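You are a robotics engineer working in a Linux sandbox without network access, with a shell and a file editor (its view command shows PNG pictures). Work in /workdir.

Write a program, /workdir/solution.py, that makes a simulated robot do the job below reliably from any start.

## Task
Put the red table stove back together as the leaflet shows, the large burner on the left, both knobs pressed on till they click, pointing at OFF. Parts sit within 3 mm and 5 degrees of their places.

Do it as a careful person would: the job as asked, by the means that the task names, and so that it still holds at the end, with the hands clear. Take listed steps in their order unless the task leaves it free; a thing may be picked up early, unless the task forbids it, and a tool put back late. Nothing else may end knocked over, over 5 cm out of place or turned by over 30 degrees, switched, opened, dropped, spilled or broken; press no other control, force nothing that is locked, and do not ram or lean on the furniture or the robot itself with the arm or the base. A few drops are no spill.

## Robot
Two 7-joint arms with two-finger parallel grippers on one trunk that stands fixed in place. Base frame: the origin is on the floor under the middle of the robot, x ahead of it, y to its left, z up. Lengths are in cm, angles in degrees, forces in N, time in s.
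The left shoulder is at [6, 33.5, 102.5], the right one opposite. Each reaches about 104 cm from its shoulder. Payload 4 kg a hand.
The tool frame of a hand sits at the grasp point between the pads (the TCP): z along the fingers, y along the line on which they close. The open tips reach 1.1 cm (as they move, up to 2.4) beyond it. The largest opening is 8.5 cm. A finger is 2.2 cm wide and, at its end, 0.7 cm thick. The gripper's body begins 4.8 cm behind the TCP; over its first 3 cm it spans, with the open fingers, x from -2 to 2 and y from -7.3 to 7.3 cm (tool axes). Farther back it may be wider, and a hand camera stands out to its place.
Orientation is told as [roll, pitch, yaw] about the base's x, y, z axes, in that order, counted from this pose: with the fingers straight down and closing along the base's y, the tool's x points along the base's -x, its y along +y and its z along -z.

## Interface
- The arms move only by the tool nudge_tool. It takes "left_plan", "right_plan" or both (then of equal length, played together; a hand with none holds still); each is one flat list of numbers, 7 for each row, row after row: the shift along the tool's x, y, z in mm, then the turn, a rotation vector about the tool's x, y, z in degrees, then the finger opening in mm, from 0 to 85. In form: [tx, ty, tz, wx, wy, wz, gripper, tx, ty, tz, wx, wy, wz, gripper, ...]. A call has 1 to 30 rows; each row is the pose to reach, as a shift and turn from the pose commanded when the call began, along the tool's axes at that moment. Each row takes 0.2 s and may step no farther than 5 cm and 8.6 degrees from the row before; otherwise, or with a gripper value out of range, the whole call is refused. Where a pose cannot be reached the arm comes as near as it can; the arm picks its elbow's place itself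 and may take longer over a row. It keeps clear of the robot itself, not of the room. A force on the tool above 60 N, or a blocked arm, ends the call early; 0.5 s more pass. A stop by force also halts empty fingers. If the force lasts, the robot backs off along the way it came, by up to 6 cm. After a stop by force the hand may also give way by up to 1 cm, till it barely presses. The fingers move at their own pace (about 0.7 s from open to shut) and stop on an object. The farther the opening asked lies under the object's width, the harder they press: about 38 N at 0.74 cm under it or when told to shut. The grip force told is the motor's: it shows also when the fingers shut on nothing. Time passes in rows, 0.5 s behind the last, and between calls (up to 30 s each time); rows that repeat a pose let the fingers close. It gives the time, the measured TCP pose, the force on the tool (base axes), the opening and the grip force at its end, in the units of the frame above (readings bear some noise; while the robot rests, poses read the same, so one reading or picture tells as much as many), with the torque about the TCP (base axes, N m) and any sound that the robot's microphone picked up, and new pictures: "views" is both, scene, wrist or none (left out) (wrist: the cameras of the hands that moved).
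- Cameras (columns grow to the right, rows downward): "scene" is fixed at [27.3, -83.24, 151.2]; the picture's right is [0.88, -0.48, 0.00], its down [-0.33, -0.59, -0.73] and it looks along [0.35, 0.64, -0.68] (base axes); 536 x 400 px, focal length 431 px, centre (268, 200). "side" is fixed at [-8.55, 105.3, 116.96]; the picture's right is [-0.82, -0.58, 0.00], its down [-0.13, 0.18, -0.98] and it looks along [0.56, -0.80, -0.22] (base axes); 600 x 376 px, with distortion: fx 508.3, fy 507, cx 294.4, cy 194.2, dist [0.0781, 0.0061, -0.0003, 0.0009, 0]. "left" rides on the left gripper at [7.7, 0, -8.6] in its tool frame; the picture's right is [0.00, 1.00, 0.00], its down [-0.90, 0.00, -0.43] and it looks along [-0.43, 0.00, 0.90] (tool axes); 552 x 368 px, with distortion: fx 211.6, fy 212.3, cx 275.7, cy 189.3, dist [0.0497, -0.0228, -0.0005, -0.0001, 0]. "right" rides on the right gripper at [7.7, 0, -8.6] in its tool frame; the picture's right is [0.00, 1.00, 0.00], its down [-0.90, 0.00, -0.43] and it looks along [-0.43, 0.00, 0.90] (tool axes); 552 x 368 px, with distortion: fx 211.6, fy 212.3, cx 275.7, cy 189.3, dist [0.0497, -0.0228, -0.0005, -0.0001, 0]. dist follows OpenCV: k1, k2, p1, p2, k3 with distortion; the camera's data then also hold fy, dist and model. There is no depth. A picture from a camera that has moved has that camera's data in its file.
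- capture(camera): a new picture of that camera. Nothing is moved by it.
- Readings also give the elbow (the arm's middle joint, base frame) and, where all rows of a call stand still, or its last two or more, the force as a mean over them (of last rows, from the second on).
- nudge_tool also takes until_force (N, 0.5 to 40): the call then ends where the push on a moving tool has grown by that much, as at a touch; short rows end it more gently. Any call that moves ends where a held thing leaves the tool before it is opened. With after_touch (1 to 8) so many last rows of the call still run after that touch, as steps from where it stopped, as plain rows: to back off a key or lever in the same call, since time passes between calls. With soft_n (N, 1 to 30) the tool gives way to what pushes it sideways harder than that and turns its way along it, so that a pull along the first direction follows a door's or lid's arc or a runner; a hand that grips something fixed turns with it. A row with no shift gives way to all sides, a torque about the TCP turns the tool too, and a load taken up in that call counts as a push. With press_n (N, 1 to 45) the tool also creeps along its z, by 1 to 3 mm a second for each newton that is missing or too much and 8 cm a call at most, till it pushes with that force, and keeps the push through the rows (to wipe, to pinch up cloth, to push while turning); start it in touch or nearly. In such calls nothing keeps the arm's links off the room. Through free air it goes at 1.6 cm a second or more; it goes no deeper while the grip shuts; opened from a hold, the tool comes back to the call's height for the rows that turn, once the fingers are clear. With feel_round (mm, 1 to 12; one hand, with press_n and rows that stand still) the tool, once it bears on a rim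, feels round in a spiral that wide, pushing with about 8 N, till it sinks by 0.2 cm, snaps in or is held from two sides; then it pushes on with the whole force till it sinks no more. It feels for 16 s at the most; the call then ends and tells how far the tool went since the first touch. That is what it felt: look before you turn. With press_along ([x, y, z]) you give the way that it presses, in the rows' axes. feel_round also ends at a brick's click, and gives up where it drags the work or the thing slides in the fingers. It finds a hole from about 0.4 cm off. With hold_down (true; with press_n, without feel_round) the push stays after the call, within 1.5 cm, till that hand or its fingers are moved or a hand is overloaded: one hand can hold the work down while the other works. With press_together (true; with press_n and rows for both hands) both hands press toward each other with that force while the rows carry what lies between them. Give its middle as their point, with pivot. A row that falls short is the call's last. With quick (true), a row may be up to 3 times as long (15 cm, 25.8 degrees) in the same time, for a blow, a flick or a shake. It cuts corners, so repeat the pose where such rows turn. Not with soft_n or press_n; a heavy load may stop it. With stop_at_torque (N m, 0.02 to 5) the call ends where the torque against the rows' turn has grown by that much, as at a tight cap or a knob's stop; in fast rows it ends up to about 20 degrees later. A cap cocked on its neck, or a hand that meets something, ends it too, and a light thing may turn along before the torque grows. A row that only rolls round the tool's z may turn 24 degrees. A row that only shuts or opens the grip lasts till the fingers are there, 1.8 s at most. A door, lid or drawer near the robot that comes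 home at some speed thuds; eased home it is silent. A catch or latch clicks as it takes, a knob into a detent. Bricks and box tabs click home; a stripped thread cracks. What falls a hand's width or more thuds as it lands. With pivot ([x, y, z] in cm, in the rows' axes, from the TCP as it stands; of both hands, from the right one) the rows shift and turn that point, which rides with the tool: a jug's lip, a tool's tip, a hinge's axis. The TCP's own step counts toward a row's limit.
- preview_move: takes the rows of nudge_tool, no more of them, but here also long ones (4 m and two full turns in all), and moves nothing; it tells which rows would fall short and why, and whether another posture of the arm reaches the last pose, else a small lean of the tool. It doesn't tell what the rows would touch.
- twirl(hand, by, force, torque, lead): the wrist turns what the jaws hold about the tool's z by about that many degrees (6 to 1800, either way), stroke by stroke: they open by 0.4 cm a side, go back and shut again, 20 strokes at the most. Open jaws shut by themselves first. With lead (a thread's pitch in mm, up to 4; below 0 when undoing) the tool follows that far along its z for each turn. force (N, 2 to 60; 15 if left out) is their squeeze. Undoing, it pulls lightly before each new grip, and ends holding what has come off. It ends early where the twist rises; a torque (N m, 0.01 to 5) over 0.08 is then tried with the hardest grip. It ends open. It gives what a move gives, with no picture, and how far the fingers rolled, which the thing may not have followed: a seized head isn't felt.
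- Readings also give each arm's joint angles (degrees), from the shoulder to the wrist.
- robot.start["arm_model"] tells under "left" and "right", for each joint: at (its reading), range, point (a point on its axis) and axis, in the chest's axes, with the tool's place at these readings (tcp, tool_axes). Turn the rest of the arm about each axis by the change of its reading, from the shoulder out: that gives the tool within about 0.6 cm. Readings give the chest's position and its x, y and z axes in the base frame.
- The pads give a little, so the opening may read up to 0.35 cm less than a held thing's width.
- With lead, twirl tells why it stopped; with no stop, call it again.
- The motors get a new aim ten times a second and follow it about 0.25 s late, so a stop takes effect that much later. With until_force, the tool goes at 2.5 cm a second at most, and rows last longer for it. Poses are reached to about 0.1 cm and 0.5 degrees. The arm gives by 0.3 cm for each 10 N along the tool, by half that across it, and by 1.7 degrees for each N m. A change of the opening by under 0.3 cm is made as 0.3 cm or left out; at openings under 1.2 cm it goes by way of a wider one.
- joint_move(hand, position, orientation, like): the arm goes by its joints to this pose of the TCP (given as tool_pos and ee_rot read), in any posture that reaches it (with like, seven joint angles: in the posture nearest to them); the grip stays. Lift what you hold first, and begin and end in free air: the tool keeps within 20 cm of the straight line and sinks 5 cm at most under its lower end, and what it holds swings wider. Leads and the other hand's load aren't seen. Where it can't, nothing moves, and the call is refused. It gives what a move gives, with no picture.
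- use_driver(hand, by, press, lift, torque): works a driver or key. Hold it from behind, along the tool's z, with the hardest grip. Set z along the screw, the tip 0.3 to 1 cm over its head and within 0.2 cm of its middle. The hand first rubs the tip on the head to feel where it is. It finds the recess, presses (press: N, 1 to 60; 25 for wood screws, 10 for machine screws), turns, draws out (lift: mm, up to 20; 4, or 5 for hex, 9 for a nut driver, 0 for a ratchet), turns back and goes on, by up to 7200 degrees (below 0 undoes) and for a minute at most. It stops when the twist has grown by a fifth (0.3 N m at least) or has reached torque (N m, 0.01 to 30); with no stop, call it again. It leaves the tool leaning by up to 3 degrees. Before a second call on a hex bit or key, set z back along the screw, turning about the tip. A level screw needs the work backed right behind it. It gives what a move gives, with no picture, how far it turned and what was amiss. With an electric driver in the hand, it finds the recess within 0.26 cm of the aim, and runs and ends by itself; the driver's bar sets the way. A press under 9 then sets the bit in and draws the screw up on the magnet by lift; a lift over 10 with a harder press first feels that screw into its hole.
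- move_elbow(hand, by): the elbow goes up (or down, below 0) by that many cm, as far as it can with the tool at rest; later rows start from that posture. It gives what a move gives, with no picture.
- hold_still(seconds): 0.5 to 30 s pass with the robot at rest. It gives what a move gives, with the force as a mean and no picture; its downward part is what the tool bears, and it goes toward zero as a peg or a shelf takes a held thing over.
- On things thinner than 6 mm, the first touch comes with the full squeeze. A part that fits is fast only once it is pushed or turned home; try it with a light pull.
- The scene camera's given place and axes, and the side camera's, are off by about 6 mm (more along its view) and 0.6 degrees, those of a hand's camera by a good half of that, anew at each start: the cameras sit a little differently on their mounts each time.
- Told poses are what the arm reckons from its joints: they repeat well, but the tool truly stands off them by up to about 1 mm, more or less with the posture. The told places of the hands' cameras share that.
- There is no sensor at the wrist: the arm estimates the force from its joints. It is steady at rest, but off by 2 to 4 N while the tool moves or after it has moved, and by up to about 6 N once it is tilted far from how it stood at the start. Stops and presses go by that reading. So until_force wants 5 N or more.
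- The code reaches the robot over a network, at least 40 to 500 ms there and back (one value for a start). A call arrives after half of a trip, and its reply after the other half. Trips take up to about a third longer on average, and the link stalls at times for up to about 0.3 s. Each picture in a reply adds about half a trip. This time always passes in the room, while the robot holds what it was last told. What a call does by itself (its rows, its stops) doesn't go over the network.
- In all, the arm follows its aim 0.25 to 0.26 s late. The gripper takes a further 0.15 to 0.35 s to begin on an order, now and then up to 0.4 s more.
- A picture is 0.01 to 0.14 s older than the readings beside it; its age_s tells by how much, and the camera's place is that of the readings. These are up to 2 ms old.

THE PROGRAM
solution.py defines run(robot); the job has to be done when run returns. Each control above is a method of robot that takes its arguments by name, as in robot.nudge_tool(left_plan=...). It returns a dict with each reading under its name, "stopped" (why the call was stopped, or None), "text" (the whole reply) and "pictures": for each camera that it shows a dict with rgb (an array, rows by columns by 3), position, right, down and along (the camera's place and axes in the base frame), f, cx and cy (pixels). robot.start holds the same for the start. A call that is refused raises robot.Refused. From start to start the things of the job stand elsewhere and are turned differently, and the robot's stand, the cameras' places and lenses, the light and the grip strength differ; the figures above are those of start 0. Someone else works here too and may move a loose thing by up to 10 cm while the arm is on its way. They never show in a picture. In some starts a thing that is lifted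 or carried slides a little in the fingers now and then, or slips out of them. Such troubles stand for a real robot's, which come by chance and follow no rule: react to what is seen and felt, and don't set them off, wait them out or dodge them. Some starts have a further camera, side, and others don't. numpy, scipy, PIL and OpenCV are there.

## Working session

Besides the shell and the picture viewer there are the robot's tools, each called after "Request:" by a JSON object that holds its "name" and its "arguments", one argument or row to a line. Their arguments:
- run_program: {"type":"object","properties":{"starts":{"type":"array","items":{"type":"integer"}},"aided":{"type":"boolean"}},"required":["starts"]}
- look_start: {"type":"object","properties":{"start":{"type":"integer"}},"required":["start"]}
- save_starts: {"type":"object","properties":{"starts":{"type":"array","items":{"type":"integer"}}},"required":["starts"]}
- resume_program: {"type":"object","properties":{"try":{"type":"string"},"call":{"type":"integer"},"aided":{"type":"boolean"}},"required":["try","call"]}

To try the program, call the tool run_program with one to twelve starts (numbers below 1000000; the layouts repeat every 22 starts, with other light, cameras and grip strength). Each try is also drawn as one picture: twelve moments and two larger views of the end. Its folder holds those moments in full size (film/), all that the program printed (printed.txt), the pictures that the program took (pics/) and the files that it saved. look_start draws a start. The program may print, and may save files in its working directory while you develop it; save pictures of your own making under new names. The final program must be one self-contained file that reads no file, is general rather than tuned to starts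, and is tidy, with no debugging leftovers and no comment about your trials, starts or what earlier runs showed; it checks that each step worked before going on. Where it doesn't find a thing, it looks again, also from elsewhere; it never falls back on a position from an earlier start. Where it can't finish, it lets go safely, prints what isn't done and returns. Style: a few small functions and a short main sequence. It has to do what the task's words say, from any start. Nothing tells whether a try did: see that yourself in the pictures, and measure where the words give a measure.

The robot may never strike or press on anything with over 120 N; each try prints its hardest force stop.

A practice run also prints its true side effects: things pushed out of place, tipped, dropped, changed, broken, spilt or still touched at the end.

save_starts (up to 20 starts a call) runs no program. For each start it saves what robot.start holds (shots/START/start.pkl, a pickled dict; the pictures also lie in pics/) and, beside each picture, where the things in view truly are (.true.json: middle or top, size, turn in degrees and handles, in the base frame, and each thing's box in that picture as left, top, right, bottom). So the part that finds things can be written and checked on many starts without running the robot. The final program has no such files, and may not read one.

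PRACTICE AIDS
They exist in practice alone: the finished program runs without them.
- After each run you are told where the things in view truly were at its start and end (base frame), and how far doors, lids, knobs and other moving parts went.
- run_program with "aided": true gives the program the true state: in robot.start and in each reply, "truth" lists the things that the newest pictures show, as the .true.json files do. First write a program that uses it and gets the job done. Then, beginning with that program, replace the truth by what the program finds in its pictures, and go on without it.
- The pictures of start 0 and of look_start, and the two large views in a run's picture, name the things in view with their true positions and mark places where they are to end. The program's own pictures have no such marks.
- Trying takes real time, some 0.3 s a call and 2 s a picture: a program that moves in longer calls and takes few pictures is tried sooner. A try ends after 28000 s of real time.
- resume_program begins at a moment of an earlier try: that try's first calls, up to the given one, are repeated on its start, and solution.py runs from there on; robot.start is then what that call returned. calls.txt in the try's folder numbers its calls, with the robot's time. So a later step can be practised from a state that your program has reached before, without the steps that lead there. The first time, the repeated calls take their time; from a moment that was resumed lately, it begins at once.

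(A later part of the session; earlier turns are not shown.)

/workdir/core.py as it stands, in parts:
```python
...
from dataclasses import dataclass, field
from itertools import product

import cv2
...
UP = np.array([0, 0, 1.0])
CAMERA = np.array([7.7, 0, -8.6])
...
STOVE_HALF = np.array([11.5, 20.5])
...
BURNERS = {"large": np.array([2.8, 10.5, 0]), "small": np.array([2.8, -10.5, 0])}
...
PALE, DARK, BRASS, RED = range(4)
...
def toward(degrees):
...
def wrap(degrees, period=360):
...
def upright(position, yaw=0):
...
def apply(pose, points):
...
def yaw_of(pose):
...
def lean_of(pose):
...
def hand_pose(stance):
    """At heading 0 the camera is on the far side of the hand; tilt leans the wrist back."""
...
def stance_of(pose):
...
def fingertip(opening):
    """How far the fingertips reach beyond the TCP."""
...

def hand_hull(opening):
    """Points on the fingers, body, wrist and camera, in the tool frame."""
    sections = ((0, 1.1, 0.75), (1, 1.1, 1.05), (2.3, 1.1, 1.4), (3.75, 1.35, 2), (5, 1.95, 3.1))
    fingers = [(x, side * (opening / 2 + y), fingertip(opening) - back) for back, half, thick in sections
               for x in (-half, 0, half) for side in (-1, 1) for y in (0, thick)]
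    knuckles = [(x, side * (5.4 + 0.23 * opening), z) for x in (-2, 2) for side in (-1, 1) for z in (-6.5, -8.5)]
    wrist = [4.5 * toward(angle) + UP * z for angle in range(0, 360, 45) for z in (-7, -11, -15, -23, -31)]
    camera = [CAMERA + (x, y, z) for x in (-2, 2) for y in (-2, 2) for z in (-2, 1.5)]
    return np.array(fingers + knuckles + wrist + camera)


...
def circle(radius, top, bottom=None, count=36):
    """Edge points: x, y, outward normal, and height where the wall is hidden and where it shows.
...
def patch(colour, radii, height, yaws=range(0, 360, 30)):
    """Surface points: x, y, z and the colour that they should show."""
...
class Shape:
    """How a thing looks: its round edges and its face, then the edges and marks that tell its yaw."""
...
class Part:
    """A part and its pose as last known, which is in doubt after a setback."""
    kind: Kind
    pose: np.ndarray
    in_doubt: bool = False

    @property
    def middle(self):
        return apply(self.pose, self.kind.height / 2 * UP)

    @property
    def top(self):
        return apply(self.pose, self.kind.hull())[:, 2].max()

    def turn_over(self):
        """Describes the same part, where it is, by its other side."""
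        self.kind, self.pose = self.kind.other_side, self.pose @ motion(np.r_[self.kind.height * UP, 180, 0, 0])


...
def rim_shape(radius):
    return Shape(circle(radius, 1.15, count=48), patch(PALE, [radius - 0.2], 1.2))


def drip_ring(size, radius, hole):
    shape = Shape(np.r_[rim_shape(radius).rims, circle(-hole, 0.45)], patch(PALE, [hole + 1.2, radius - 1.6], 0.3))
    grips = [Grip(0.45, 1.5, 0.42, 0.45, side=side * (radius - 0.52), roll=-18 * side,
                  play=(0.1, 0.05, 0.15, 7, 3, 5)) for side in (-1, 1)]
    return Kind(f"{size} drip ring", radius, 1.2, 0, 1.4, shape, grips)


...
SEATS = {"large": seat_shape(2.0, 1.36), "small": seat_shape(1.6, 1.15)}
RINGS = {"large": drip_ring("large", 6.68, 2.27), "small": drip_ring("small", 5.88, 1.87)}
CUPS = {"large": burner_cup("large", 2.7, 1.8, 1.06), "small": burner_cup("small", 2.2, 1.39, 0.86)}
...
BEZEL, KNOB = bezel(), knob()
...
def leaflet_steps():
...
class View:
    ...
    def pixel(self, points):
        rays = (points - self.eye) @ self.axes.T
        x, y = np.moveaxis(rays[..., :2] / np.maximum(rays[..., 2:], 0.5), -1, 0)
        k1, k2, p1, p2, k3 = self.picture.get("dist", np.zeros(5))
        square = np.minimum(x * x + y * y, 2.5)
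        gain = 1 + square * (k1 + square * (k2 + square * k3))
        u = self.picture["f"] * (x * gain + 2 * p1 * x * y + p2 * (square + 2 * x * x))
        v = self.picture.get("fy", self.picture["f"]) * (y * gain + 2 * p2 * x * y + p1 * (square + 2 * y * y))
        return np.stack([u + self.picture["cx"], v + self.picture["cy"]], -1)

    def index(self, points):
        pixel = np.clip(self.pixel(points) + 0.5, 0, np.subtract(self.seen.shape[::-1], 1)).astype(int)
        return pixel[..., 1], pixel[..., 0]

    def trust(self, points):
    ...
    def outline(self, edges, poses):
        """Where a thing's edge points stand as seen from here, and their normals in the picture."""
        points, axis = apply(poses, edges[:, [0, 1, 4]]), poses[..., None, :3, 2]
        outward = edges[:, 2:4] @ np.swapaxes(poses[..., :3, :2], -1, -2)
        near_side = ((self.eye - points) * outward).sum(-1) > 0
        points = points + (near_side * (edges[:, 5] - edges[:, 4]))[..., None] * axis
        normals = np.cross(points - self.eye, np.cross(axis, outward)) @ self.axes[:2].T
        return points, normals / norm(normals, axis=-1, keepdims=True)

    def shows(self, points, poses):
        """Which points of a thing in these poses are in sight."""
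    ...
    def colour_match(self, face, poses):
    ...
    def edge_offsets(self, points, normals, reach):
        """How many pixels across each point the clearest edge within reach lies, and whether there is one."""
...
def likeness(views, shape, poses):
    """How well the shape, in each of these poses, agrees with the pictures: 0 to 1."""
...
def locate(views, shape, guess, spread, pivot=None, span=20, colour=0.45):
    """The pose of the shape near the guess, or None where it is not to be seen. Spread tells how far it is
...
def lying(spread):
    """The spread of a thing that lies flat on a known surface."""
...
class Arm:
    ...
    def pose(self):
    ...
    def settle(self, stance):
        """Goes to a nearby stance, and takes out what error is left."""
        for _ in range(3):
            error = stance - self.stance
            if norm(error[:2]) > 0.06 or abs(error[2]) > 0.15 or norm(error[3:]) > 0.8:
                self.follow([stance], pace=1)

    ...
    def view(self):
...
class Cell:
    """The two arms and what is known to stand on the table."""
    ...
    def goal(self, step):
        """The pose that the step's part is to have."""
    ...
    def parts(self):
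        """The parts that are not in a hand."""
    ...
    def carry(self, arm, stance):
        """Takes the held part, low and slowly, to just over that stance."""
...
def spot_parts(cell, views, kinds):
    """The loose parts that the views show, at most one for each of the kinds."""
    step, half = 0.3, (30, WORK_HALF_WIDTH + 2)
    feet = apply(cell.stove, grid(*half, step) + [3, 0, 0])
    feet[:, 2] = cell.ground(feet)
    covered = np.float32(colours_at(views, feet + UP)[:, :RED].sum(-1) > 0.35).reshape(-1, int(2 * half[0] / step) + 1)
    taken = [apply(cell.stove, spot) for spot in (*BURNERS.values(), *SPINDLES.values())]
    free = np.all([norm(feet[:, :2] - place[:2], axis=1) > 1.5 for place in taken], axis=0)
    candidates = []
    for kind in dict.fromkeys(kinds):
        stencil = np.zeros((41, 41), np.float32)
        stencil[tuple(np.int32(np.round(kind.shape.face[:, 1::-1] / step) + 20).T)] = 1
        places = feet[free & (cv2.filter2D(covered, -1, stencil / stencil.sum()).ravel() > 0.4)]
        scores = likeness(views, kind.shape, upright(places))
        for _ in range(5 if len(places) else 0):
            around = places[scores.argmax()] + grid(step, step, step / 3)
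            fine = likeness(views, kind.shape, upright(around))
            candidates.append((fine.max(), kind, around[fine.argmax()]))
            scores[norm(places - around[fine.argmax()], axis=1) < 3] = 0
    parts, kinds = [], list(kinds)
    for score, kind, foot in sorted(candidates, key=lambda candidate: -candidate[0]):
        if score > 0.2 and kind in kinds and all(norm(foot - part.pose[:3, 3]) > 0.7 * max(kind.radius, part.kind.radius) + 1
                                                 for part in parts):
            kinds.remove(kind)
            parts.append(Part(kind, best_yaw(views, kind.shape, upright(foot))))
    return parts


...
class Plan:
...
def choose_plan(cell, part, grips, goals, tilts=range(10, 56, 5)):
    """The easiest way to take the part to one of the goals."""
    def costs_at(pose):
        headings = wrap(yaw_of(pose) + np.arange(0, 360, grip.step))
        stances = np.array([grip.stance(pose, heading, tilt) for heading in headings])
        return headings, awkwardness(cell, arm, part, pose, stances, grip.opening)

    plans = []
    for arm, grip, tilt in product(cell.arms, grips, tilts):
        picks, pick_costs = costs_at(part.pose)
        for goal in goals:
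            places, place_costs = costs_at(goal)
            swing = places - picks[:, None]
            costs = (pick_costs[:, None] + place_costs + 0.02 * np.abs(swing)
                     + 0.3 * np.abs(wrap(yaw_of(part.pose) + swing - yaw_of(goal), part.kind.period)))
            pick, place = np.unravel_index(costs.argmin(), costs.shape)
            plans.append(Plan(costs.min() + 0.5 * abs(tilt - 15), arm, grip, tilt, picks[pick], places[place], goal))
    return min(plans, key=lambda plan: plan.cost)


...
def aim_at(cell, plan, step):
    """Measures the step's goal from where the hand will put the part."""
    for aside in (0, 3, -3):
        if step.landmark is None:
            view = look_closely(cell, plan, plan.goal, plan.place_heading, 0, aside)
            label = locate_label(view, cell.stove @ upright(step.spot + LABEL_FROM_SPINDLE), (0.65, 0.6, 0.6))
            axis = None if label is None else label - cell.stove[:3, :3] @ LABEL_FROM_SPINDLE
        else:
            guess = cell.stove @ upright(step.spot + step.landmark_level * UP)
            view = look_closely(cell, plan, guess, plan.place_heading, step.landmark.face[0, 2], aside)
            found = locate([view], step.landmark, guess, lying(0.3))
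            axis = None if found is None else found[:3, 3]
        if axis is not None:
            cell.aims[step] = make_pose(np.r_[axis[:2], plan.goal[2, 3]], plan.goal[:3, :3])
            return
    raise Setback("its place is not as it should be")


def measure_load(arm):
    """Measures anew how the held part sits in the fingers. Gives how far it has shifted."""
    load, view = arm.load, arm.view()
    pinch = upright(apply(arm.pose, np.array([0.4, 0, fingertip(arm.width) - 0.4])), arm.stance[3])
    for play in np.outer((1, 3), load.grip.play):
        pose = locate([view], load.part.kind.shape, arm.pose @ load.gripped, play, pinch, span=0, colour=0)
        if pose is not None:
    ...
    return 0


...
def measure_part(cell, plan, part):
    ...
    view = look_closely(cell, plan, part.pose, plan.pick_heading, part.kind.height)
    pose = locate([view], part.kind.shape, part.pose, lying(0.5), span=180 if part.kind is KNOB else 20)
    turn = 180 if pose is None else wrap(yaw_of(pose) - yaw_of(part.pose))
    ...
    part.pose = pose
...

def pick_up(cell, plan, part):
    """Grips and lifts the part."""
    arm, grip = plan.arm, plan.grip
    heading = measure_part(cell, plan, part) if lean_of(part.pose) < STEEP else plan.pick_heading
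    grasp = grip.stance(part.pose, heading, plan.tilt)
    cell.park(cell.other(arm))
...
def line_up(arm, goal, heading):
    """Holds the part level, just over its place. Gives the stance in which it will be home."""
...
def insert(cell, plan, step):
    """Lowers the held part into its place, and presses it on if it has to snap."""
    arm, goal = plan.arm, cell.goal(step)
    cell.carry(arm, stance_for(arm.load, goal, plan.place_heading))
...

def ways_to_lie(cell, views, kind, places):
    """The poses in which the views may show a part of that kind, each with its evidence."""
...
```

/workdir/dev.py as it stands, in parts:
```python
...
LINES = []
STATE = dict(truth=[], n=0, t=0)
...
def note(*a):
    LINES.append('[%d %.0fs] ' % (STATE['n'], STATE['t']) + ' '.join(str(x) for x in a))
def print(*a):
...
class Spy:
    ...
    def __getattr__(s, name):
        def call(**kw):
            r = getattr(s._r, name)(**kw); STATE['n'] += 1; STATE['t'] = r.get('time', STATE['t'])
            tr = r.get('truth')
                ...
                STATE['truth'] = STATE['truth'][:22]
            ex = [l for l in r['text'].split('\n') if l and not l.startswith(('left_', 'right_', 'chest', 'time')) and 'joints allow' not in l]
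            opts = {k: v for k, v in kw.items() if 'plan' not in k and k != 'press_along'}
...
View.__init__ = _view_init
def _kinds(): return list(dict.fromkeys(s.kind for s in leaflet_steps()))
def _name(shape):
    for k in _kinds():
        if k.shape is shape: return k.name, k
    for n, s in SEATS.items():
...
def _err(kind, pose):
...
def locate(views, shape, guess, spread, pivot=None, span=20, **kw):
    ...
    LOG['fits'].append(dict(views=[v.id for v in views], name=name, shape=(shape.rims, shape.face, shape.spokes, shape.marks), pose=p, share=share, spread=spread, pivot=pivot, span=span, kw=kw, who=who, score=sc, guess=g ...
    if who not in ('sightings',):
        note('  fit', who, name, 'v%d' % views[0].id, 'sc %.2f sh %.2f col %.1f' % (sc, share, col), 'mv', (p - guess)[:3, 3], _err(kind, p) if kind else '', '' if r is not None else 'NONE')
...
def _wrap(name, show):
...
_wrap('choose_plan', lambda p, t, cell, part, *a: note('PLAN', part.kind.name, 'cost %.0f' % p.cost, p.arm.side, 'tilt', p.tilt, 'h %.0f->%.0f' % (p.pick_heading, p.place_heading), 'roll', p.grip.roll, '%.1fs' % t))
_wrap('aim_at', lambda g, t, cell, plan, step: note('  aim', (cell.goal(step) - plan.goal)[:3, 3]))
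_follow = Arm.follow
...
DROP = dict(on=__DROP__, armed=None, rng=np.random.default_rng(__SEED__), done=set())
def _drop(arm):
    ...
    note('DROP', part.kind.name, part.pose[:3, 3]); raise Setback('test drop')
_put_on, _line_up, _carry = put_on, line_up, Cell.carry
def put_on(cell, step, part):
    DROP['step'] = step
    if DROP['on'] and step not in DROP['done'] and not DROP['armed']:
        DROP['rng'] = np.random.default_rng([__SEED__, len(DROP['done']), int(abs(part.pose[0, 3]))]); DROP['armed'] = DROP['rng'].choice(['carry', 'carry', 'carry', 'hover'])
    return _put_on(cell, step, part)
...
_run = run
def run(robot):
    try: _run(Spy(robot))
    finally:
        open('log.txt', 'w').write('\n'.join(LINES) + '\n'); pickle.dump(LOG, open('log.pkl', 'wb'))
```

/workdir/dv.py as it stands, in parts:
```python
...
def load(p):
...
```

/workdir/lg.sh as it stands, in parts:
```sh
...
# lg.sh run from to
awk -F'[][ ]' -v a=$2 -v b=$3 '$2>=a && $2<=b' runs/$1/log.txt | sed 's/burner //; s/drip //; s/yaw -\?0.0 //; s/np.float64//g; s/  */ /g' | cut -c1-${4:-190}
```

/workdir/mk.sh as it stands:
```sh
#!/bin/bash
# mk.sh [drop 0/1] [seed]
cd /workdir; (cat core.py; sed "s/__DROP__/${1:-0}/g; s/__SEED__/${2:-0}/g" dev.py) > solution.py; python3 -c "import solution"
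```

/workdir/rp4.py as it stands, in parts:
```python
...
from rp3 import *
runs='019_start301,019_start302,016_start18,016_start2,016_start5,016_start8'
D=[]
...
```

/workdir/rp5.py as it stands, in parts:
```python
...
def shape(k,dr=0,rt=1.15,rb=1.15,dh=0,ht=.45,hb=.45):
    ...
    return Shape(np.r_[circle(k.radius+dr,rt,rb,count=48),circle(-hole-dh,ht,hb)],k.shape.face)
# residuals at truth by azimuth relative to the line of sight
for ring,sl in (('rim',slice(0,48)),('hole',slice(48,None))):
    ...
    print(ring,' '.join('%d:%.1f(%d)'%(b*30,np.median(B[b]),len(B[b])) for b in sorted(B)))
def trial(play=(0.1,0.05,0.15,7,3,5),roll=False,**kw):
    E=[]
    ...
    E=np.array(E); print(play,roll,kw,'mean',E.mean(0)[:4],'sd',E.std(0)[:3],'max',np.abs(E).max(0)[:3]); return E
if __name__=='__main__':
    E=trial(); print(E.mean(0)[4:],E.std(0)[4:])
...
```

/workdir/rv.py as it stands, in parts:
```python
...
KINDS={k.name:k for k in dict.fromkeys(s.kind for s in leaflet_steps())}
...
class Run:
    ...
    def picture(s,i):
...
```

```bash
cd /workdir && cat > rp6.py <<'EOF'
import sys; sys.argv=['x']
exec(open('rp5.py').read().split('# residuals')[0]); exec('def trial'+open('rp5.py').read().split('def trial')[1].split("if __name__")[0])
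P=(.15,.15,.25,7,3,5)
for kw in (dict(),dict(ht=.3,hb=.3),dict(ht=.3,hb=.1),dict(ht=.15,hb=.15),dict(dr=.06),dict(dr=.06,ht=.3,hb=.2),dict(rt=1.2,rb=1.2,ht=.3,hb=.2),dict(rt=1.0,rb=1.0),dict(rt=1.15,rb=.95)): trial(P,True,**kw)
# lying views
from rp import *
for ht in (.15,.3,.45,.6):
  for dr in (0,.05):
    E=[]
    for rn in '019_start301,019_start302,016_start18,016_start2,016_start5,016_start8'.split(','):
        R=Run(rn)
        for f in R.L['fits']:
            if 'ring' not in f['name'] or f['who'] not in('is_home','ways_to_lie') or lean_of(f['pose'])>.5: continue
            k=KINDS[f['name']]; sh=shape(k,ht=ht,hb=ht,dr=dr)
            for i in f['views']:
                v=R.view(i); P_,N=v.outline(sh.rims,f['pose']); off,clear=v.edge_offsets(P_,N,3); ok=clear&v.shows(P_,f['pose'])
                out=sh.rims[:,2:4]@f['pose'][:2,:2].T; s=(v.eye-f['pose'][:3,3])[:2]; s=s/norm(s); c=out@s; isr=np.arange(len(c))<48
                E.append([np.mean(off[ok&m]) for m in (isr&(c>.5),isr&(c<-.5),~isr&(c>.5),~isr&(c<-.5))])
    print(ht,dr,len(E),'rim near/far, hole facing/averted',np.nanmean(E,0))
EOF
python3 rp6.py 2>&1 | grep -v -i warn
```

```text
(0.15, 0.15, 0.25, 7, 3, 5) True {} mean [-0.01 -0.1  -0.02  0.9 ] sd [0.06 0.08 0.09] max [0.17 0.29 0.24]
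(0.15, 0.15, 0.25, 7, 3, 5) True {'ht': 0.3, 'hb': 0.3} mean [-0.02 -0.08  0.03  0.9 ] sd [0.06 0.07 0.09] max [0.17 0.23 0.38]
(0.15, 0.15, 0.25, 7, 3, 5) True {'ht': 0.3, 'hb': 0.1} mean [-0.01 -0.08  0.04  0.88] sd [0.06 0.07 0.09] max [0.16 0.22 0.42]
(0.15, 0.15, 0.25, 7, 3, 5) True {'ht': 0.15, 'hb': 0.15} mean [-0.02 -0.09  0.04  0.88] sd [0.06 0.08 0.09] max [0.15 0.26 0.33]
(0.15, 0.15, 0.25, 7, 3, 5) True {'dr': 0.06} mean [-0.06 -0.05 -0.07  0.89] sd [0.06 0.08 0.09] max [0.15 0.3  0.22]
(0.15, 0.15, 0.25, 7, 3, 5) True {'dr': 0.06, 'ht': 0.3, 'hb': 0.2} mean [-0.06 -0.03 -0.02  0.89] sd [0.06 0.07 0.09] max [0.16 0.21 0.4 ]
(0.15, 0.15, 0.25, 7, 3, 5) True {'rt': 1.2, 'rb': 1.2, 'ht': 0.3, 'hb': 0.2} mean [-0.02 -0.09  0.03  0.89] sd [0.06 0.07 0.08] max [0.15 0.26 0.25]
(0.15, 0.15, 0.25, 7, 3, 5) True {'rt': 1.0, 'rb': 1.0} mean [-0.02 -0.1  -0.    0.84] sd [0.06 0.08 0.11] max [0.15 0.31 0.24]
(0.15, 0.15, 0.25, 7, 3, 5) True {'rt': 1.15, 'rb': 0.95} mean [-0.03 -0.08 -0.03  0.88] sd [0.06 0.08 0.09] max [0.16 0.25 0.24]
0.15 0 33 rim near/far, hole facing/averted [ 0.33  0.45 -0.35 -0.25]
0.15 0.05 33 rim near/far, hole facing/averted [-0.3  -0.19 -0.35 -0.25]
0.3 0 33 rim near/far, hole facing/averted [ 0.33  0.45 -0.39 -0.34]
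0.3 0.05 33 rim near/far, hole facing/averted [-0.3  -0.19 -0.39 -0.34]
0.45 0 33 rim near/far, hole facing/averted [ 0.33  0.45 -0.22 -0.36]
0.45 0.05 33 rim near/far, hole facing/averted [-0.3  -0.19 -0.22 -0.36]
0.6 0 33 rim near/far, hole facing/averted [ 0.33  0.45  0.05 -0.39]
0.6 0.05 33 rim near/far, hole facing/averted [-0.3  -0.19  0.05 -0.39]
```

```bash
cd /workdir && cat > rp6.py <<'EOF'
import sys; sys.argv=['x']
exec(open('rp5.py').read().split('# residuals')[0]); exec('def trial'+open('rp5.py').read().split('def trial')[1].split("if __name__")[0])
for P in ((.15,.15,.25,7,3,5),(.15,.1,.2,7,3,5)):
 for kw in (dict(dr=.04,dh=.03,ht=.35,hb=.25),dict(dr=.04,dh=.03,ht=.3,hb=.3),dict(dr=.04,dh=.03,ht=.3,hb=.2,rt=1.2,rb=1.15),dict(dr=.04,dh=.0,ht=.3,hb=.3),dict(dr=.04,dh=.03,ht=.4,hb=.4)): trial(P,True,**kw)
trial(P,False,dr=.04,dh=.03,ht=.3,hb=.3)
EOF
python3 rp6.py 2>&1 | grep -v -i warn
cat > fp.py <<'EOF'
"""shares and colours of false fits (part absent) and of true ones in measure_part/is_home/aim_at views"""
from rp import *
rng=np.random.default_rng(0); out=[]; tr=[]
for rn in '019_start301,019_start302,016_start18,016_start2,016_start5,016_start8'.split(','):
    R=Run(rn)
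    for f in R.L['fits']:
        if f['who'] not in('measure_part','pick_up','aim_at','is_home') or f['name'] not in KINDS: continue
        k=KINDS[f['name']]; vs=[R.view(i) for i in f['views']]
        tr.append((f['share'],max(v.colour_match(k.shape.face,f['pose']) for v in vs),f['name'],f['who']))
        if f['who'] in('aim_at','is_home') or rng.random()<.3: continue
        g=upright(toward(rng.uniform(0,360))*(k.radius+rng.uniform(1,3)))@f['pose']; res=[]; ff=core.fit
        def gg(*a): r=ff(*a); res.append(r); return r
        core.fit=gg; core.locate(vs,k.shape,g,lying(.5),span=180 if k is KNOB else 20); core.fit=ff
        for p,s,_ in sorted(res,key=lambda r:-r[1])[:1]:
            if norm((p-f['pose'])[:3,3])>.5: out.append((s,vs[0].colour_match(k.shape.face,p),f['name']))
print('false',[(round(a,2),round(float(b),1),c[-9:]) for a,b,c in sorted(out,reverse=True)[:12]],len(out))
print('true, low',[(round(a,2),round(float(b),1),c[-9:],d) for a,b,c,d in sorted(tr,key=lambda t:t[0]+.4*min(t[1],.5))[:16]],len(tr))
EOF
python3 fp.py | sed 's/np.float64//g'
```

```text
(0.15, 0.15, 0.25, 7, 3, 5) True {'dr': 0.04, 'dh': 0.03, 'ht': 0.35, 'hb': 0.25} mean [-0.05 -0.05 -0.    0.9 ] sd [0.06 0.08 0.09] max [0.15 0.24 0.34]
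(0.15, 0.15, 0.25, 7, 3, 5) True {'dr': 0.04, 'dh': 0.03, 'ht': 0.3, 'hb': 0.3} mean [-0.05 -0.05  0.    0.9 ] sd [0.06 0.08 0.09] max [0.15 0.22 0.25]
(0.15, 0.15, 0.25, 7, 3, 5) True {'dr': 0.04, 'dh': 0.03, 'ht': 0.3, 'hb': 0.2, 'rt': 1.2, 'rb': 1.15} mean [-0.05 -0.04 -0.01  0.9 ] sd [0.06 0.08 0.08] max [0.16 0.23 0.22]
(0.15, 0.15, 0.25, 7, 3, 5) True {'dr': 0.04, 'dh': 0.0, 'ht': 0.3, 'hb': 0.3} mean [-0.05 -0.05  0.    0.9 ] sd [0.06 0.07 0.09] max [0.15 0.19 0.34]
(0.15, 0.15, 0.25, 7, 3, 5) True {'dr': 0.04, 'dh': 0.03, 'ht': 0.4, 'hb': 0.4} mean [-0.05 -0.06 -0.04  0.9 ] sd [0.06 0.08 0.09] max [0.15 0.26 0.23]
(0.15, 0.1, 0.2, 7, 3, 5) True {'dr': 0.04, 'dh': 0.03, 'ht': 0.35, 'hb': 0.25} mean [-0.05 -0.06  0.    0.9 ] sd [0.06 0.08 0.1 ] max [0.16 0.24 0.35]
(0.15, 0.1, 0.2, 7, 3, 5) True {'dr': 0.04, 'dh': 0.03, 'ht': 0.3, 'hb': 0.3} mean [-0.05 -0.07  0.01  0.89] sd [0.06 0.08 0.09] max [0.15 0.24 0.22]
(0.15, 0.1, 0.2, 7, 3, 5) True {'dr': 0.04, 'dh': 0.03, 'ht': 0.3, 'hb': 0.2, 'rt': 1.2, 'rb': 1.15} mean [-0.06 -0.06 -0.    0.9 ] sd [0.06 0.08 0.08] max [0.16 0.25 0.23]
(0.15, 0.1, 0.2, 7, 3, 5) True {'dr': 0.04, 'dh': 0.0, 'ht': 0.3, 'hb': 0.3} mean [-0.05 -0.06  0.01  0.9 ] sd [0.06 0.07 0.09] max [0.15 0.22 0.3 ]
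(0.15, 0.1, 0.2, 7, 3, 5) True {'dr': 0.04, 'dh': 0.03, 'ht': 0.4, 'hb': 0.4} mean [-0.05 -0.07 -0.03  0.9 ] sd [0.06 0.08 0.09] max [0.15 0.28 0.24]
(0.15, 0.1, 0.2, 7, 3, 5) False {'dr': 0.04, 'dh': 0.03, 'ht': 0.3, 'hb': 0.3} mean [-0.05 -0.07  0.02  0.9 ] sd [0.06 0.08 0.11] max [0.15 0.26 0.39]
false [((0.85), 0.7, 'urner cap'), ((0.58), 0.2, 'knob'), ((0.56), 0.0, 'urner cap'), ((0.55), 0.4, 'bezel'), ((0.55), 0.3, 'knob'), ((0.54), 0.0, 'ner crown'), ((0.48), 0.0, 'urner cap'), ((0.44), 0.2, 'drip ring'), ((0.43), 0.0, 'ner crown'), ((0.42), 0.2, 'n support'), ((0.42), 0.0, 'ner crown'), ((0.4), 0.0, 'ner crown')] 70
true, low [((0.71), 1.0, 'ner crown', 'aim_at'), ((0.78), 1.0, 'ner crown', 'is_home'), ((0.8), 1.0, 'urner cup', 'is_home'), ((0.81), 1.0, 'ner crown', 'aim_at'), ((0.81), 1.0, 'drip ring', 'is_home'), ((0.83), 1.0, 'urner cup', 'is_home'), ((0.83), 1.0, 'ner crown', 'is_home'), ((0.83), 1.0, 'drip ring', 'is_home'), ((0.83), 1.0, 'ner crown', 'aim_at'), ((0.83), 1.0, 'urner cap', 'is_home'), ((0.83), 1.0, 'urner cup', 'aim_at'), ((0.84), 1.0, 'urner cap', 'is_home'), ((0.86), 1.0, 'drip ring', 'is_home'), ((0.86), 1.0, 'urner cap', 'is_home'), ((0.86), 0.9, 'n support', 'measure_part'), ((0.86), 0.9, 'n support', 'pick_up')] 193
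```

```bash
cd /workdir && ls -la --time-style=full-iso runs/019_start301 runs/019_start302 | cut -c30-; ls -la --time-style=full-iso runs/019_start301/pics | sed -n '4p;$p'; ls -la --time-style=full-iso core_v019.py; ps aux --sort=-%cpu | head -5; head -5 runs/019_start301/calls.txt; ls runs/019_start301/pics | wc -l
```

```text
4096 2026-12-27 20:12:19.242392096 +0000 .
4096 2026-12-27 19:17:12.342274964 +0000 ..
1640 1970-01-01 00:00:00.000000000 +0000 calls.txt
4096 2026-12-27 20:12:19.170392094 +0000 film
1556 1970-01-01 00:00:00.000000000 +0000 film.png
4524 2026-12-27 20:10:46.322388805 +0000 log.pkl
2591 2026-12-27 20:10:46.294808556 +0000 log.txt
0480 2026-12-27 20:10:30.181209168 +0000 pics
 193 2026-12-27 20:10:46.290388804 +0000 printed.txt
4024 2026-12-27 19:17:10.185043786 +0000 solution.py



4096 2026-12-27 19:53:58.042353091 +0000 .
4096 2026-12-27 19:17:12.342274964 +0000 ..
5445 1970-01-01 00:00:00.000000000 +0000 calls.txt
4096 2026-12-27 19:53:57.914353087 +0000 film
7295 1970-01-01 00:00:00.000000000 +0000 film.png
5288 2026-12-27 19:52:50.374350694 +0000 log.pkl
2913 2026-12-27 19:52:50.348972440 +0000 log.txt
2288 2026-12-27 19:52:42.444449282 +0000 pics
 728 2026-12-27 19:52:50.342350693 +0000 printed.txt
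4024 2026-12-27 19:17:12.354040146 +0000 solution.py
-rw-r--r-- 1 agent agent    270 1970-01-01 00:00:00.000000000 +0000 000_left.json
-rw-r--r-- 1 agent agent 265694 1970-01-01 00:00:00.000000000 +0000 580_right.png
-rw-r--r-- 1 agent agent 67242 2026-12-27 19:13:06.684949432 +0000 core_v019.py
USER       PID %CPU %MEM    VSZ   RSS TTY      STAT START   TIME COMMAND
root      4634  0.4  0.0      0     0 ?        I    18:57   0:23 [kdamond.0]
root         1  0.3  0.3  67512 13640 ?        S<Ll 13:24   1:28 /process_api --firecracker-init --addr 0.0.0.0:2024 --max-ws-buffer-size 32768 --block-local-connections --log-vsock-port 5002 --control-vsock-port 5001 --listen-vsock-port 2024 --tcp-readiness-only --auth-required
root      4879  0.0  0.0      0     0 ?        I    19:17   0:00 [kworker/1:0-virtio_vsock]
1 8.6 s joint_move
2 17.0 s joint_move
3 17.4 s capture
4 18.0 s capture
5 20.6 s nudge_tool
376
```

```bash
cd /workdir && cat > sv.py <<'EOF'
from rv import *
import time, cProfile, pstats
R=Run(sys.argv[1]); f=[f for f in R.L['fits'] if f['who']=='aim_at'][0]; n=f['views'][0]
vs=[R.view(i) for i in range(n-8,n)]
class Rb: start={}
cell=Cell(Rb,leaflet_steps()); g=f['guess']; cell.stove=g@upright(-BURNERS['large'])
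t0,w0=time.process_time(),time.time()
pr=cProfile.Profile(); pr.enable()
ps=spot_parts(cell,vs,[s.kind for s in cell.steps]); cell.loose=ps
print(len(ps),'cpu %.1f wall %.1f'%(time.process_time()-t0,time.time()-w0)); t0,w0=time.process_time(),time.time()
for p in ps[:3]: choose_plan(cell,p,p.kind.grips,[cell.goal(cell.steps[0])])
print('plans cpu %.1f wall %.1f'%(time.process_time()-t0,time.time()-w0))
pr.disable(); pstats.Stats(pr).sort_stats('tottime').print_stats(12)
EOF
python3 sv.py 019_start301 | cut -c1-150 | grep -v '^$'; OPENBLAS_NUM_THREADS=1 OMP_NUM_THREADS=1 python3 sv.py 019_start301 | head -2; grep -h survey runs/016*/log.txt | cut -c1-40; env | grep -i thread
```

```text
14 cpu 26.2 wall 25.9
plans cpu 9.1 wall 9.1
         3065488 function calls (3065416 primitive calls) in 34.979 seconds
   Ordered by: internal time
   List reduced from 187 to 12 due to restriction <12>
   ncalls  tottime  percall  cumtime  percall filename:lineno(function)
     2640    8.658    0.003    9.499    0.004 /workdir/core.py:389(pixel)
      864    3.869    0.004   11.431    0.013 /workdir/core.py:408(outline)
    38079    3.055    0.000    3.055    0.000 {method 'reduce' of 'numpy.ufunc' objects}
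    10713    1.837    0.000    1.837    0.000 {method 'astype' of 'numpy.ndarray' objects}
    20366    1.624    0.000    1.711    0.000 /workdir/core.py:84(apply)
   144/72    1.311    0.009   25.378    0.352 /workdir/core.py:446(likeness)
   136720    1.310    0.000    2.952    0.000 /workdir/core.py:51(toward)
     2920    0.989    0.000    4.051    0.001 /workdir/core.py:117(hand_hull)
      480    0.602    0.001    2.371    0.005 /workdir/core.py:718(surface)
14 cpu 26.8 wall 26.8
plans cpu 4.8 wall 4.8
[48 102s] survey 19.2s (np.float64(19.0)
[150 312s] survey 17.5s (np.float64(19.0
[383 767s] survey 2.7s (np.float64(19.0)
[47 94s] survey 20.1s (np.float64(15.5),
[46 98s] survey 21.9s (np.float64(15.5),
[46 90s] survey 17.8s (np.float64(20.5),
```

```bash
cd /workdir && python3 - <<'EOF'
s=open('core.py').read()
def rep(a,b,n=1):
    global s
    assert s.count(a)==n,(a,s.count(a)); s=s.replace(a,b)
rep("from itertools import product\n","from functools import cache\nfrom itertools import product\n")
rep("def hand_hull(opening):","@cache\ndef hand_hull(opening):")
rep('''        rays = (points - self.eye) @ self.axes.T
        x, y = np.moveaxis(rays[..., :2] / np.maximum(rays[..., 2:], 0.5), -1, 0)
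        k1, k2, p1, p2, k3 = self.picture.get("dist", np.zeros(5))
''','''        rays = np.float32(np.tensordot(self.axes, points - self.eye, (1, -1)))
        x, y = rays[:2] / np.maximum(rays[2], 0.5)
        k1, k2, p1, p2, k3 = np.float32(self.picture.get("dist", np.zeros(5)))
''')
rep('''        pixel = np.clip(self.pixel(points) + 0.5, 0, np.subtract(self.seen.shape[::-1], 1)).astype(int)
        return pixel[..., 1], pixel[..., 0]
''','''        pixel, (rows, columns) = np.int32(self.pixel(points) + 0.5), self.seen.shape
        return pixel[..., 1].clip(0, rows - 1), pixel[..., 0].clip(0, columns - 1)
''')
rep('''        near_side = ((self.eye - points) * outward).sum(-1) > 0
        points = points + (near_side * (edges[:, 5] - edges[:, 4]))[..., None] * axis
        normals = np.cross(points - self.eye, np.cross(axis, outward)) @ self.axes[:2].T
        return points, normals / norm(normals, axis=-1, keepdims=True)
''','''        along = edges[:, 2:4] @ np.swapaxes(poses[..., :3, [1, 0]] * [1, -1], -1, -2)
        near_side = np.einsum("...i,...i", self.eye - points, outward) > 0
        points = points + (near_side * (edges[:, 5] - edges[:, 4]))[..., None] * axis
        normals = np.cross(points - self.eye, along) @ self.axes[:2].T
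        return points, normals / np.hypot(normals[..., :1], normals[..., 1:])
''')
# ring model
rep('''    return Shape(circle(radius, 1.15, count=48), patch(PALE, [radius - 0.2], 1.2))''','''    return Shape(circle(radius, 1.2, 1.15, count=48), patch(PALE, [radius - 0.2], 1.2))''')
rep("circle(-hole, 0.45)]","circle(-hole, 0.3, 0.2)]")
rep('''side * (radius - 0.52), roll=-18 * side,
                  play=(0.1, 0.05, 0.15, 7, 3, 5))''','''side * (radius - 0.56), roll=-18 * side,
                  play=(0.15, 0.15, 0.25, 7, 3, 5))''')
rep('drip_ring("large", 6.68, 2.27), "small": drip_ring("small", 5.88, 1.87)','drip_ring("large", 6.72, 2.3), "small": drip_ring("small", 5.92, 1.9)')
rep('''    pinch = upright(apply(arm.pose, np.array([0.4, 0, fingertip(arm.width) - 0.4])), arm.stance[3])
''','''    pinch = hand_pose(arm.stance * [1, 1, 1, 1, 0, 1])
    pinch[:3, 3] = apply(arm.pose, np.array([0.4, 0, fingertip(arm.width) - 0.4]))
''')
rep("found = locate([view], step.landmark, guess, lying(0.3))","found = locate([view], step.landmark, guess, lying(0.3), colour=0)")
rep("lying(0.5), span=180 if part.kind is KNOB else 20)","lying(0.5), span=180 if part.kind is KNOB else 20, colour=0)")
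rep('''    """Lowers the held part into its place, and presses it on if it has to snap."""
''','''    """Lowers the held part into its place, and presses it on if it has to snap. Further tries are
    aimed a little along the camera's line of sight, which is what a picture tells least well."""
''')
rep('''    for _ in range(3):
        stance = line_up(arm, goal, plan.place_heading)
''','''    sight = (apply(arm.pose, CAMERA) - goal[:3, 3]) * [1, 1, 0]
    for shift in (0, 0.16, -0.16):
        stance = line_up(arm, upright(shift * sight / norm(sight)) @ goal, plan.place_heading)
''')
# vary plans
rep('''    in_doubt: bool = False

    @property
    def middle''','''    in_doubt: bool = False
    tried: list = field(default_factory=list)

    @property
    def middle''')
rep('''    """A part and its pose as last known, which is in doubt after a setback."""''','''    """A part, its pose as last known, which is in doubt after a setback, and the plans tried on it."""''')
rep('''        picks, pick_costs = costs_at(part.pose)
''','''        picks, pick_costs = costs_at(part.pose)
        pick_costs += 4 * sum(np.abs(wrap(picks - old.pick_heading)) < 25 for old in part.tried if old.arm is arm)
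''')
rep('''    """The easiest way to take the part to one of the goals."""''','''    """The easiest way to take the part to one of the goals, if possible one that has not been tried."""''')
rep('''    arm, grip = plan.arm, plan.grip
    heading = measure_part''','''    arm, grip = plan.arm, plan.grip
    part.tried.append(plan)
    heading = measure_part''')
open('core.py','w').write(s)
d=open('dev.py').read()
d=d.replace("r = getattr(s._r, name)(**kw); STATE['n'] += 1;","w0 = time.time(); r = getattr(s._r, name)(**kw); STATE[name] = STATE.get(name, 0) + time.time() - w0; STATE['n'] += 1;")
d=d.replace("    try: _run(Spy(robot))\n    finally:\n","    w0 = time.time()\n    try: _run(Spy(robot))\n    finally:\n        note('wall %.0f cpu %.0f' % (time.time() - w0, time.process_time()), {k: round(v) for k, v in STATE.items() if k not in ('truth', 'n', 't')})\n")
open('dev.py','w').write(d)
EOF
python3 sv.py 019_start301 | cut -c1-150 | grep -v '^$' | head -12
```

```text
14 cpu 32.7 wall 16.6
plans cpu 4.0 wall 4.0
         2129776 function calls (2129704 primitive calls) in 20.620 seconds
   Ordered by: internal time
   List reduced from 202 to 12 due to restriction <12>
   ncalls  tottime  percall  cumtime  percall filename:lineno(function)
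      864    4.394    0.005    8.386    0.010 /workdir/core.py:411(outline)
     2640    3.338    0.001    4.587    0.002 /workdir/core.py:392(pixel)
    26166    1.441    0.000    1.498    0.000 /workdir/core.py:85(apply)
   144/72    1.319    0.009   16.324    0.227 /workdir/core.py:450(likeness)
```

```bash
cd /workdir && python3 - <<'EOF'
s=open('core.py').read()
a='''        rays = np.float32(np.tensordot(self.axes, points - self.eye, (1, -1)))
        x, y = rays[:2] / np.maximum(rays[2], 0.5)
'''
b='''        right, down, along = np.moveaxis(np.float32((points - self.eye) @ self.axes.T.copy()), -1, 0)
        x, y = right / np.maximum(along, 0.5), down / np.maximum(along, 0.5)
'''
assert a in s; s=s.replace(a,b)
a='''        scores = likeness(views, kind.shape, upright(places))
'''
b='''        scores = likeness(views, Shape(kind.shape.rims[::2], kind.shape.face), upright(places))
'''
assert a in s; s=s.replace(a,b)
open('core.py','w').write(s)
EOF
python3 sv.py 019_start301 | cut -c1-150 | grep -v '^$' | head -9; sed -i 's/self.axes.T.copy()/self.axes.T/' core.py;  python3 sv.py 019_start301 | head -2
```

```text
14 cpu 13.0 wall 12.9
plans cpu 3.8 wall 3.8
         2124536 function calls (2124464 primitive calls) in 16.701 seconds
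   Ordered by: internal time
   List reduced from 195 to 12 due to restriction <12>
   ncalls  tottime  percall  cumtime  percall filename:lineno(function)
     2640    3.359    0.001    3.700    0.001 /workdir/core.py:392(pixel)
      864    3.042    0.004    5.553    0.006 /workdir/core.py:411(outline)
    26166    1.296    0.000    1.353    0.000 /workdir/core.py:85(apply)
14 cpu 10.3 wall 10.1
plans cpu 4.7 wall 4.7
```

```bash
cd /workdir && cat > sv.py <<'EOF'
"""offline survey regression. sv.py runs"""
from rv import *
import time
class Rb: start={}
for rn in sys.argv[1].split(','):
    R=Run(rn); fs=[f for f in R.L['fits'] if f['who'] not in('sightings','find_stove')]; n=fs[0]['views'][0]
    vs=[R.view(i) for i in range(n-8,n)]; cell=Cell(Rb,leaflet_steps())
    import re; l=[l for l in open(R.d+'/log.txt') if 'calib right' in l][0]; m=re.findall(r'\[([^\[\]]*)\] (-?[\d.]+) \[',l)[-1]
    cell.stove=upright(np.array(m[0].split(),float),float(m[1])); t0=time.process_time()
    ps=spot_parts(cell,vs,[s.kind for s in cell.steps]); T=[t for v in vs for t in v.truth]
    E=[min([norm(p.middle-t['centre']) for t in T if p.kind.name in t['name'] and not(p.kind is KNOB and 'bezel' in t['name'])] or [-1]) for p in ps]
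    print(rn,len(ps),'worst',np.sort(E)[-3:],'%.0fs'%(time.process_time()-t0),flush=True)
EOF
python3 sv.py $(ls runs | grep -E '^01[6-9]' | tr '\n' ',' | sed 's/,$//')
python3 - <<'EOF'
d=open('/workdir/dev.py').read()
a='''    DROP['step'] = step
'''
b='''    DROP['step'] = step
    if DROP['on'] == 2 and step not in DROP['done']: _edge_drop(cell, step, part)
'''
d=d.replace(a,b).replace("_put_on, _line_up, _carry =",'''def _edge_drop(cell, step, part):
    rng = np.random.default_rng([__SEED__, len(DROP['done']), int(abs(part.pose[0, 3]))]); r = part.kind.radius; h = STOVE_HALF + rng.uniform(0.1, 0.8 * r)
    feet = [np.array([-h[0], y, 0]) for y in np.arange(-19, 20, 2.) if r > 4 or rng.random() < .5] + [np.array([x, s * h[1], 0]) for x in np.arange(-9, 8, 2.) for s in (-1, 1)]
    feet = apply(cell.stove, np.array(feet))
    gap = [min(min(norm(f[:2] - p.pose[:2, 3]) - p.kind.radius - r for p in cell.parts() if p is not part), 3) - 0.02 * norm(f - part.pose[:3, 3]) for f in feet]
    goal = upright(feet[np.argmax(gap)], yaw_of(part.pose))
    plan = choose_plan(cell, part, part.kind.turning_grips or part.kind.grips, [goal]); arm = plan.arm
    pick_up(cell, plan, part)
    cell.carry(arm, stance_of(upright(goal[:3, 3], yaw_of(part.pose) + plan.place_heading - plan.pick_heading) @ inv(arm.load.pose)))
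    _drop(arm)
_put_on, _line_up, _carry =''')
d=d.replace("def _kinds(): return list(dict.fromkeys(s.kind for s in leaflet_steps()))","def _kinds(): return list(dict.fromkeys(k for s in _steps() for k in (s.kind, s.kind.other_side) if k))\n_steps = leaflet_steps\nleaflet_steps = lambda: [s for s in _steps() if not any(w in s.name for w in __SKIP__)]")
d=d.replace("if k.shape is shape: return k.name, k","if k.shape is shape: return k.name + '^' * k.upside_down, k")
d=d.replace("_wrap('aim_at',","_wrap('search', lambda r, t, cell, part, *a: note('  search %.0fs' % t, part.kind.name, 'DOUBT' if part.in_doubt else 'UD'[1 - part.kind.upside_down], _err(part.kind, part.pose), part.middle))\n_wrap('aim_at',")
d=d.replace("if who not in ('sightings',):","if who not in ('sightings', 'ways_to_lie'):")
d=d.replace("""            ex = [l for""","""            if name == 'joint_move': note('  swing', kw['hand'], np.round(kw['position']), np.round(r[kw['hand'] + '_joint angles']))
            ex = [l for""")
open('/workdir/dev.py','w').write(d)
open('/workdir/mk.sh','w').write('''#!/bin/bash
# mk.sh [drop 0/1/2] [seed] [skip list]
cd /workdir; (cat core.py; sed "s/__DROP__/${1:-0}/g; s/__SEED__/${2:-0}/g; s/__SKIP__/${3:-[]}/g" dev.py) > solution.py; python3 -c "import solution"
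''')
EOF
./mk.sh 2 1 '["ring","support","cap"]'; grep -n "spot_parts(cell, views, kinds)" core.py
```

```text
016_start18 14 worst [0.15 0.17 0.18] 12s
016_start2 14 worst [0.2  0.21 0.23] 11s
016_start5 14 worst [0.1  0.13 0.21] 9s
016_start8 14 worst [0.13 0.14 0.19] 10s
017_start3 14 worst [0.18 0.18 0.2 ] 11s
017_start8 14 worst [0.14 0.19 0.23] 10s
018_start0 14 worst [0.23 0.26 0.35] 14s
018_start12 14 worst [0.12 0.12 0.13] 12s
018_start7 14 worst [0.16 0.17 0.2 ] 11s
019_start301 14 worst [0.19 0.2  0.2 ] 11s
019_start302 14 worst [0.13 0.16 0.2 ] 11s
897:def spot_parts(cell, views, kinds):
962:    cell.loose = merged(cell.loose, spot_parts(cell, views, kinds), kinds)
```

```bash
cd /workdir && python3 - <<'EOF'
d=open('/workdir/dev.py').read()
d=d.replace("_steps = leaflet_steps\nleaflet_steps = lambda: [s for s in _steps() if not any(w in s.name for w in __SKIP__)]","""_steps, _install = leaflet_steps, install
def install(cell, step):
    if any(w in step.name for w in __SKIP__): return
    try: _install(cell, step)
    except GiveUp as e:
        if not DROP['on']: raise
        print('GAVE UP %s' % e)""")
d=d.replace("        open('log.txt', 'w')","        open('log.txt', 'w')").replace("    LINES.append(","    open('live.txt', 'a').write('[%d %.0fs] ' % (STATE['n'], STATE['t']) + ' '.join(str(x) for x in a) + '\\n')\n    LINES.append(")
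open('/workdir/dev.py','w').write(d)
EOF
./mk.sh 2 1 '["ring","support","small burner cap","small burner crown"]'
```

```text
(no output)
```

Request:
{"name": "run_program", "arguments": {
  "starts": [303,304],
  "aided": true
}}

```text
start 303: the program ran to its end; ended at 200 s after 87 calls; force stops 0; side effects: none; picture: runs/020_start303/film.png
truly, at the start (base frame, cm): large drip ring middle [61.0, 38.8, 74.6], turned -155.0 degrees; large burner cup middle [54.7, 22.5, 75.4], turned -29.0 degrees; large burner crown middle [53.9, -17.5, 74.8], turned -91.0 degrees; large burner cap middle [58.0, 2.8, 74.6], turned 86.0 degrees; large pan support middle [90.7, 27.3, 76.7], turned -114.0 degrees; stove knob bezel middle [70.4, 20.1, 74.4], turned -92.0 degrees; small drip ring middle [60.6, -42.9, 74.6], turned -92.0 degrees; small burner cup middle [58.1, -55.9, 75.4], turned 83.0 degrees; small burner crown middle [55.7, 11.9, 74.8], turned -124.0 degrees; small burner cap middle [52.3, -8.4, 74.6], turned -96.0 degrees; small pan support middle [77.4, -44.5, 76.7], turned 167.0 degrees; stove knob bezel middle [72.4, -32.4, 74.4], turned 151.0 degrees; black stove knob middle [77.4, 28.0, 75.2], turned -167.0 degrees; black stove knob middle [56.9, -28.5, 75.2], turned 99.0 degrees; red table stove middle [74.0, -5.0, 77.9], turned -90.0 degrees
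truly, at the end (base frame, cm): large drip ring middle [61.0, 38.8, 74.6], turned -155.0 degrees; large burner cup middle [55.3, 21.9, 75.4], turned 13.0 degrees; large burner crown middle [53.9, -17.5, 74.8], turned -91.0 degrees; large burner cap middle [58.0, 2.8, 74.6], turned 86.0 degrees; large pan support middle [90.7, 27.3, 76.7], turned -114.0 degrees; stove knob bezel middle [70.4, 20.1, 74.4], turned -92.0 degrees; small drip ring middle [60.6, -42.9, 74.6], turned -92.0 degrees; small burner cup middle [58.1, -55.9, 75.4], turned 83.0 degrees; small burner crown middle [55.7, 11.9, 74.8], turned -124.0 degrees; small burner cap middle [52.3, -8.4, 74.6], turned -96.0 degrees; small pan support middle [77.4, -44.5, 76.7], turned 167.0 degrees; stove knob bezel middle [72.4, -32.4, 74.4], turned 151.0 degrees; black stove knob middle [77.4, 28.0, 75.2], turned -167.0 degrees; black stove knob middle [56.9, -28.5, 75.2], turned 99.0 degrees
[64] large burner cup: it has fallen over; setting it right
[78] Stopping: it found no way there; nothing moved
[86] Not done: large drip ring, small drip ring, large burner cup, small burner cup, large burner crown, small burner crown, large burner cap, small burner cap, large pan support, small pan support, left bezel, right bezel, left knob, right knob

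start 304: the program ran to its end; ended at 538 s after 207 calls; force stops 0; side effects: none; picture: runs/020_start304/film.png
truly, at the start (base frame, cm): large drip ring middle [64.6, 27.7, 74.6], turned -14.0 degrees; large burner cup middle [55.0, 7.4, 75.4], turned 95.0 degrees; large burner crown middle [57.7, -31.7, 74.8], turned -179.0 degrees; large burner cap middle [54.3, -9.6, 74.6], turned 99.0 degrees; large pan support middle [81.0, 23.2, 76.7], turned -8.0 degrees; stove knob bezel middle [62.2, 10.6, 74.4], turned 164.0 degrees; small drip ring middle [58.4, -58.5, 74.6], turned -170.0 degrees; small burner cup middle [58.6, -40.4, 75.4], turned -133.0 degrees; small burner crown middle [56.6, -0.9, 74.8], turned -89.0 degrees; small burner cap middle [54.5, -17.2, 74.6], turned 28.0 degrees; small pan support middle [75.3, -46.7, 76.7], turned -14.0 degrees; stove knob bezel middle [86.6, -59.7, 74.4], turned -127.0 degrees; black stove knob middle [77.3, 36.4, 75.2], turned 2.0 degrees; black stove knob middle [97.5, -41.7, 75.2], turned -137.0 degrees; red table stove middle [74.0, -15.0, 77.9], turned -90.0 degrees
truly, at the end (base frame, cm): large drip ring middle [64.6, 27.7, 74.6], turned -14.0 degrees; large burner cup middle [76.8, -4.5, 81.6], turned 127.0 degrees; large burner crown middle [55.4, -33.0, 74.8], turned -28.0 degrees; large burner cap middle [54.3, -9.6, 74.6], turned 99.0 degrees; large pan support middle [81.0, 23.2, 76.7], turned -8.0 degrees; stove knob bezel middle [62.2, 10.6, 74.4], turned 164.0 degrees; small drip ring middle [58.4, -58.5, 74.6], turned -170.0 degrees; small burner cup middle [76.8, -25.5, 81.6], turned -91.0 degrees; small burner crown middle [56.6, -0.9, 74.8], turned -89.0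 degrees; small burner cap middle [54.5, -17.2, 74.6], turned 28.0 degrees; small pan support middle [75.3, -46.7, 76.7], turned -14.0 degrees; stove knob bezel middle [86.6, -59.7, 74.4], turned -127.0 degrees; black stove knob middle [77.3, 36.4, 75.2], turned 2.0 degrees; black stove knob middle [97.5, -41.7, 75.2], turned -137.0 degrees
[67] large burner cup: it has fallen over; setting it right
[128] small burner cup: it has fallen over; setting it right
[185] large burner crown: it has fallen over; setting it right
[198] Stopping: it found no way there; nothing moved
[206] Not done: large drip ring, small drip ring, large burner crown, small burner crown, large burner cap, small burner cap, large pan support, small pan support, left bezel, right bezel, left knob, right knob
```

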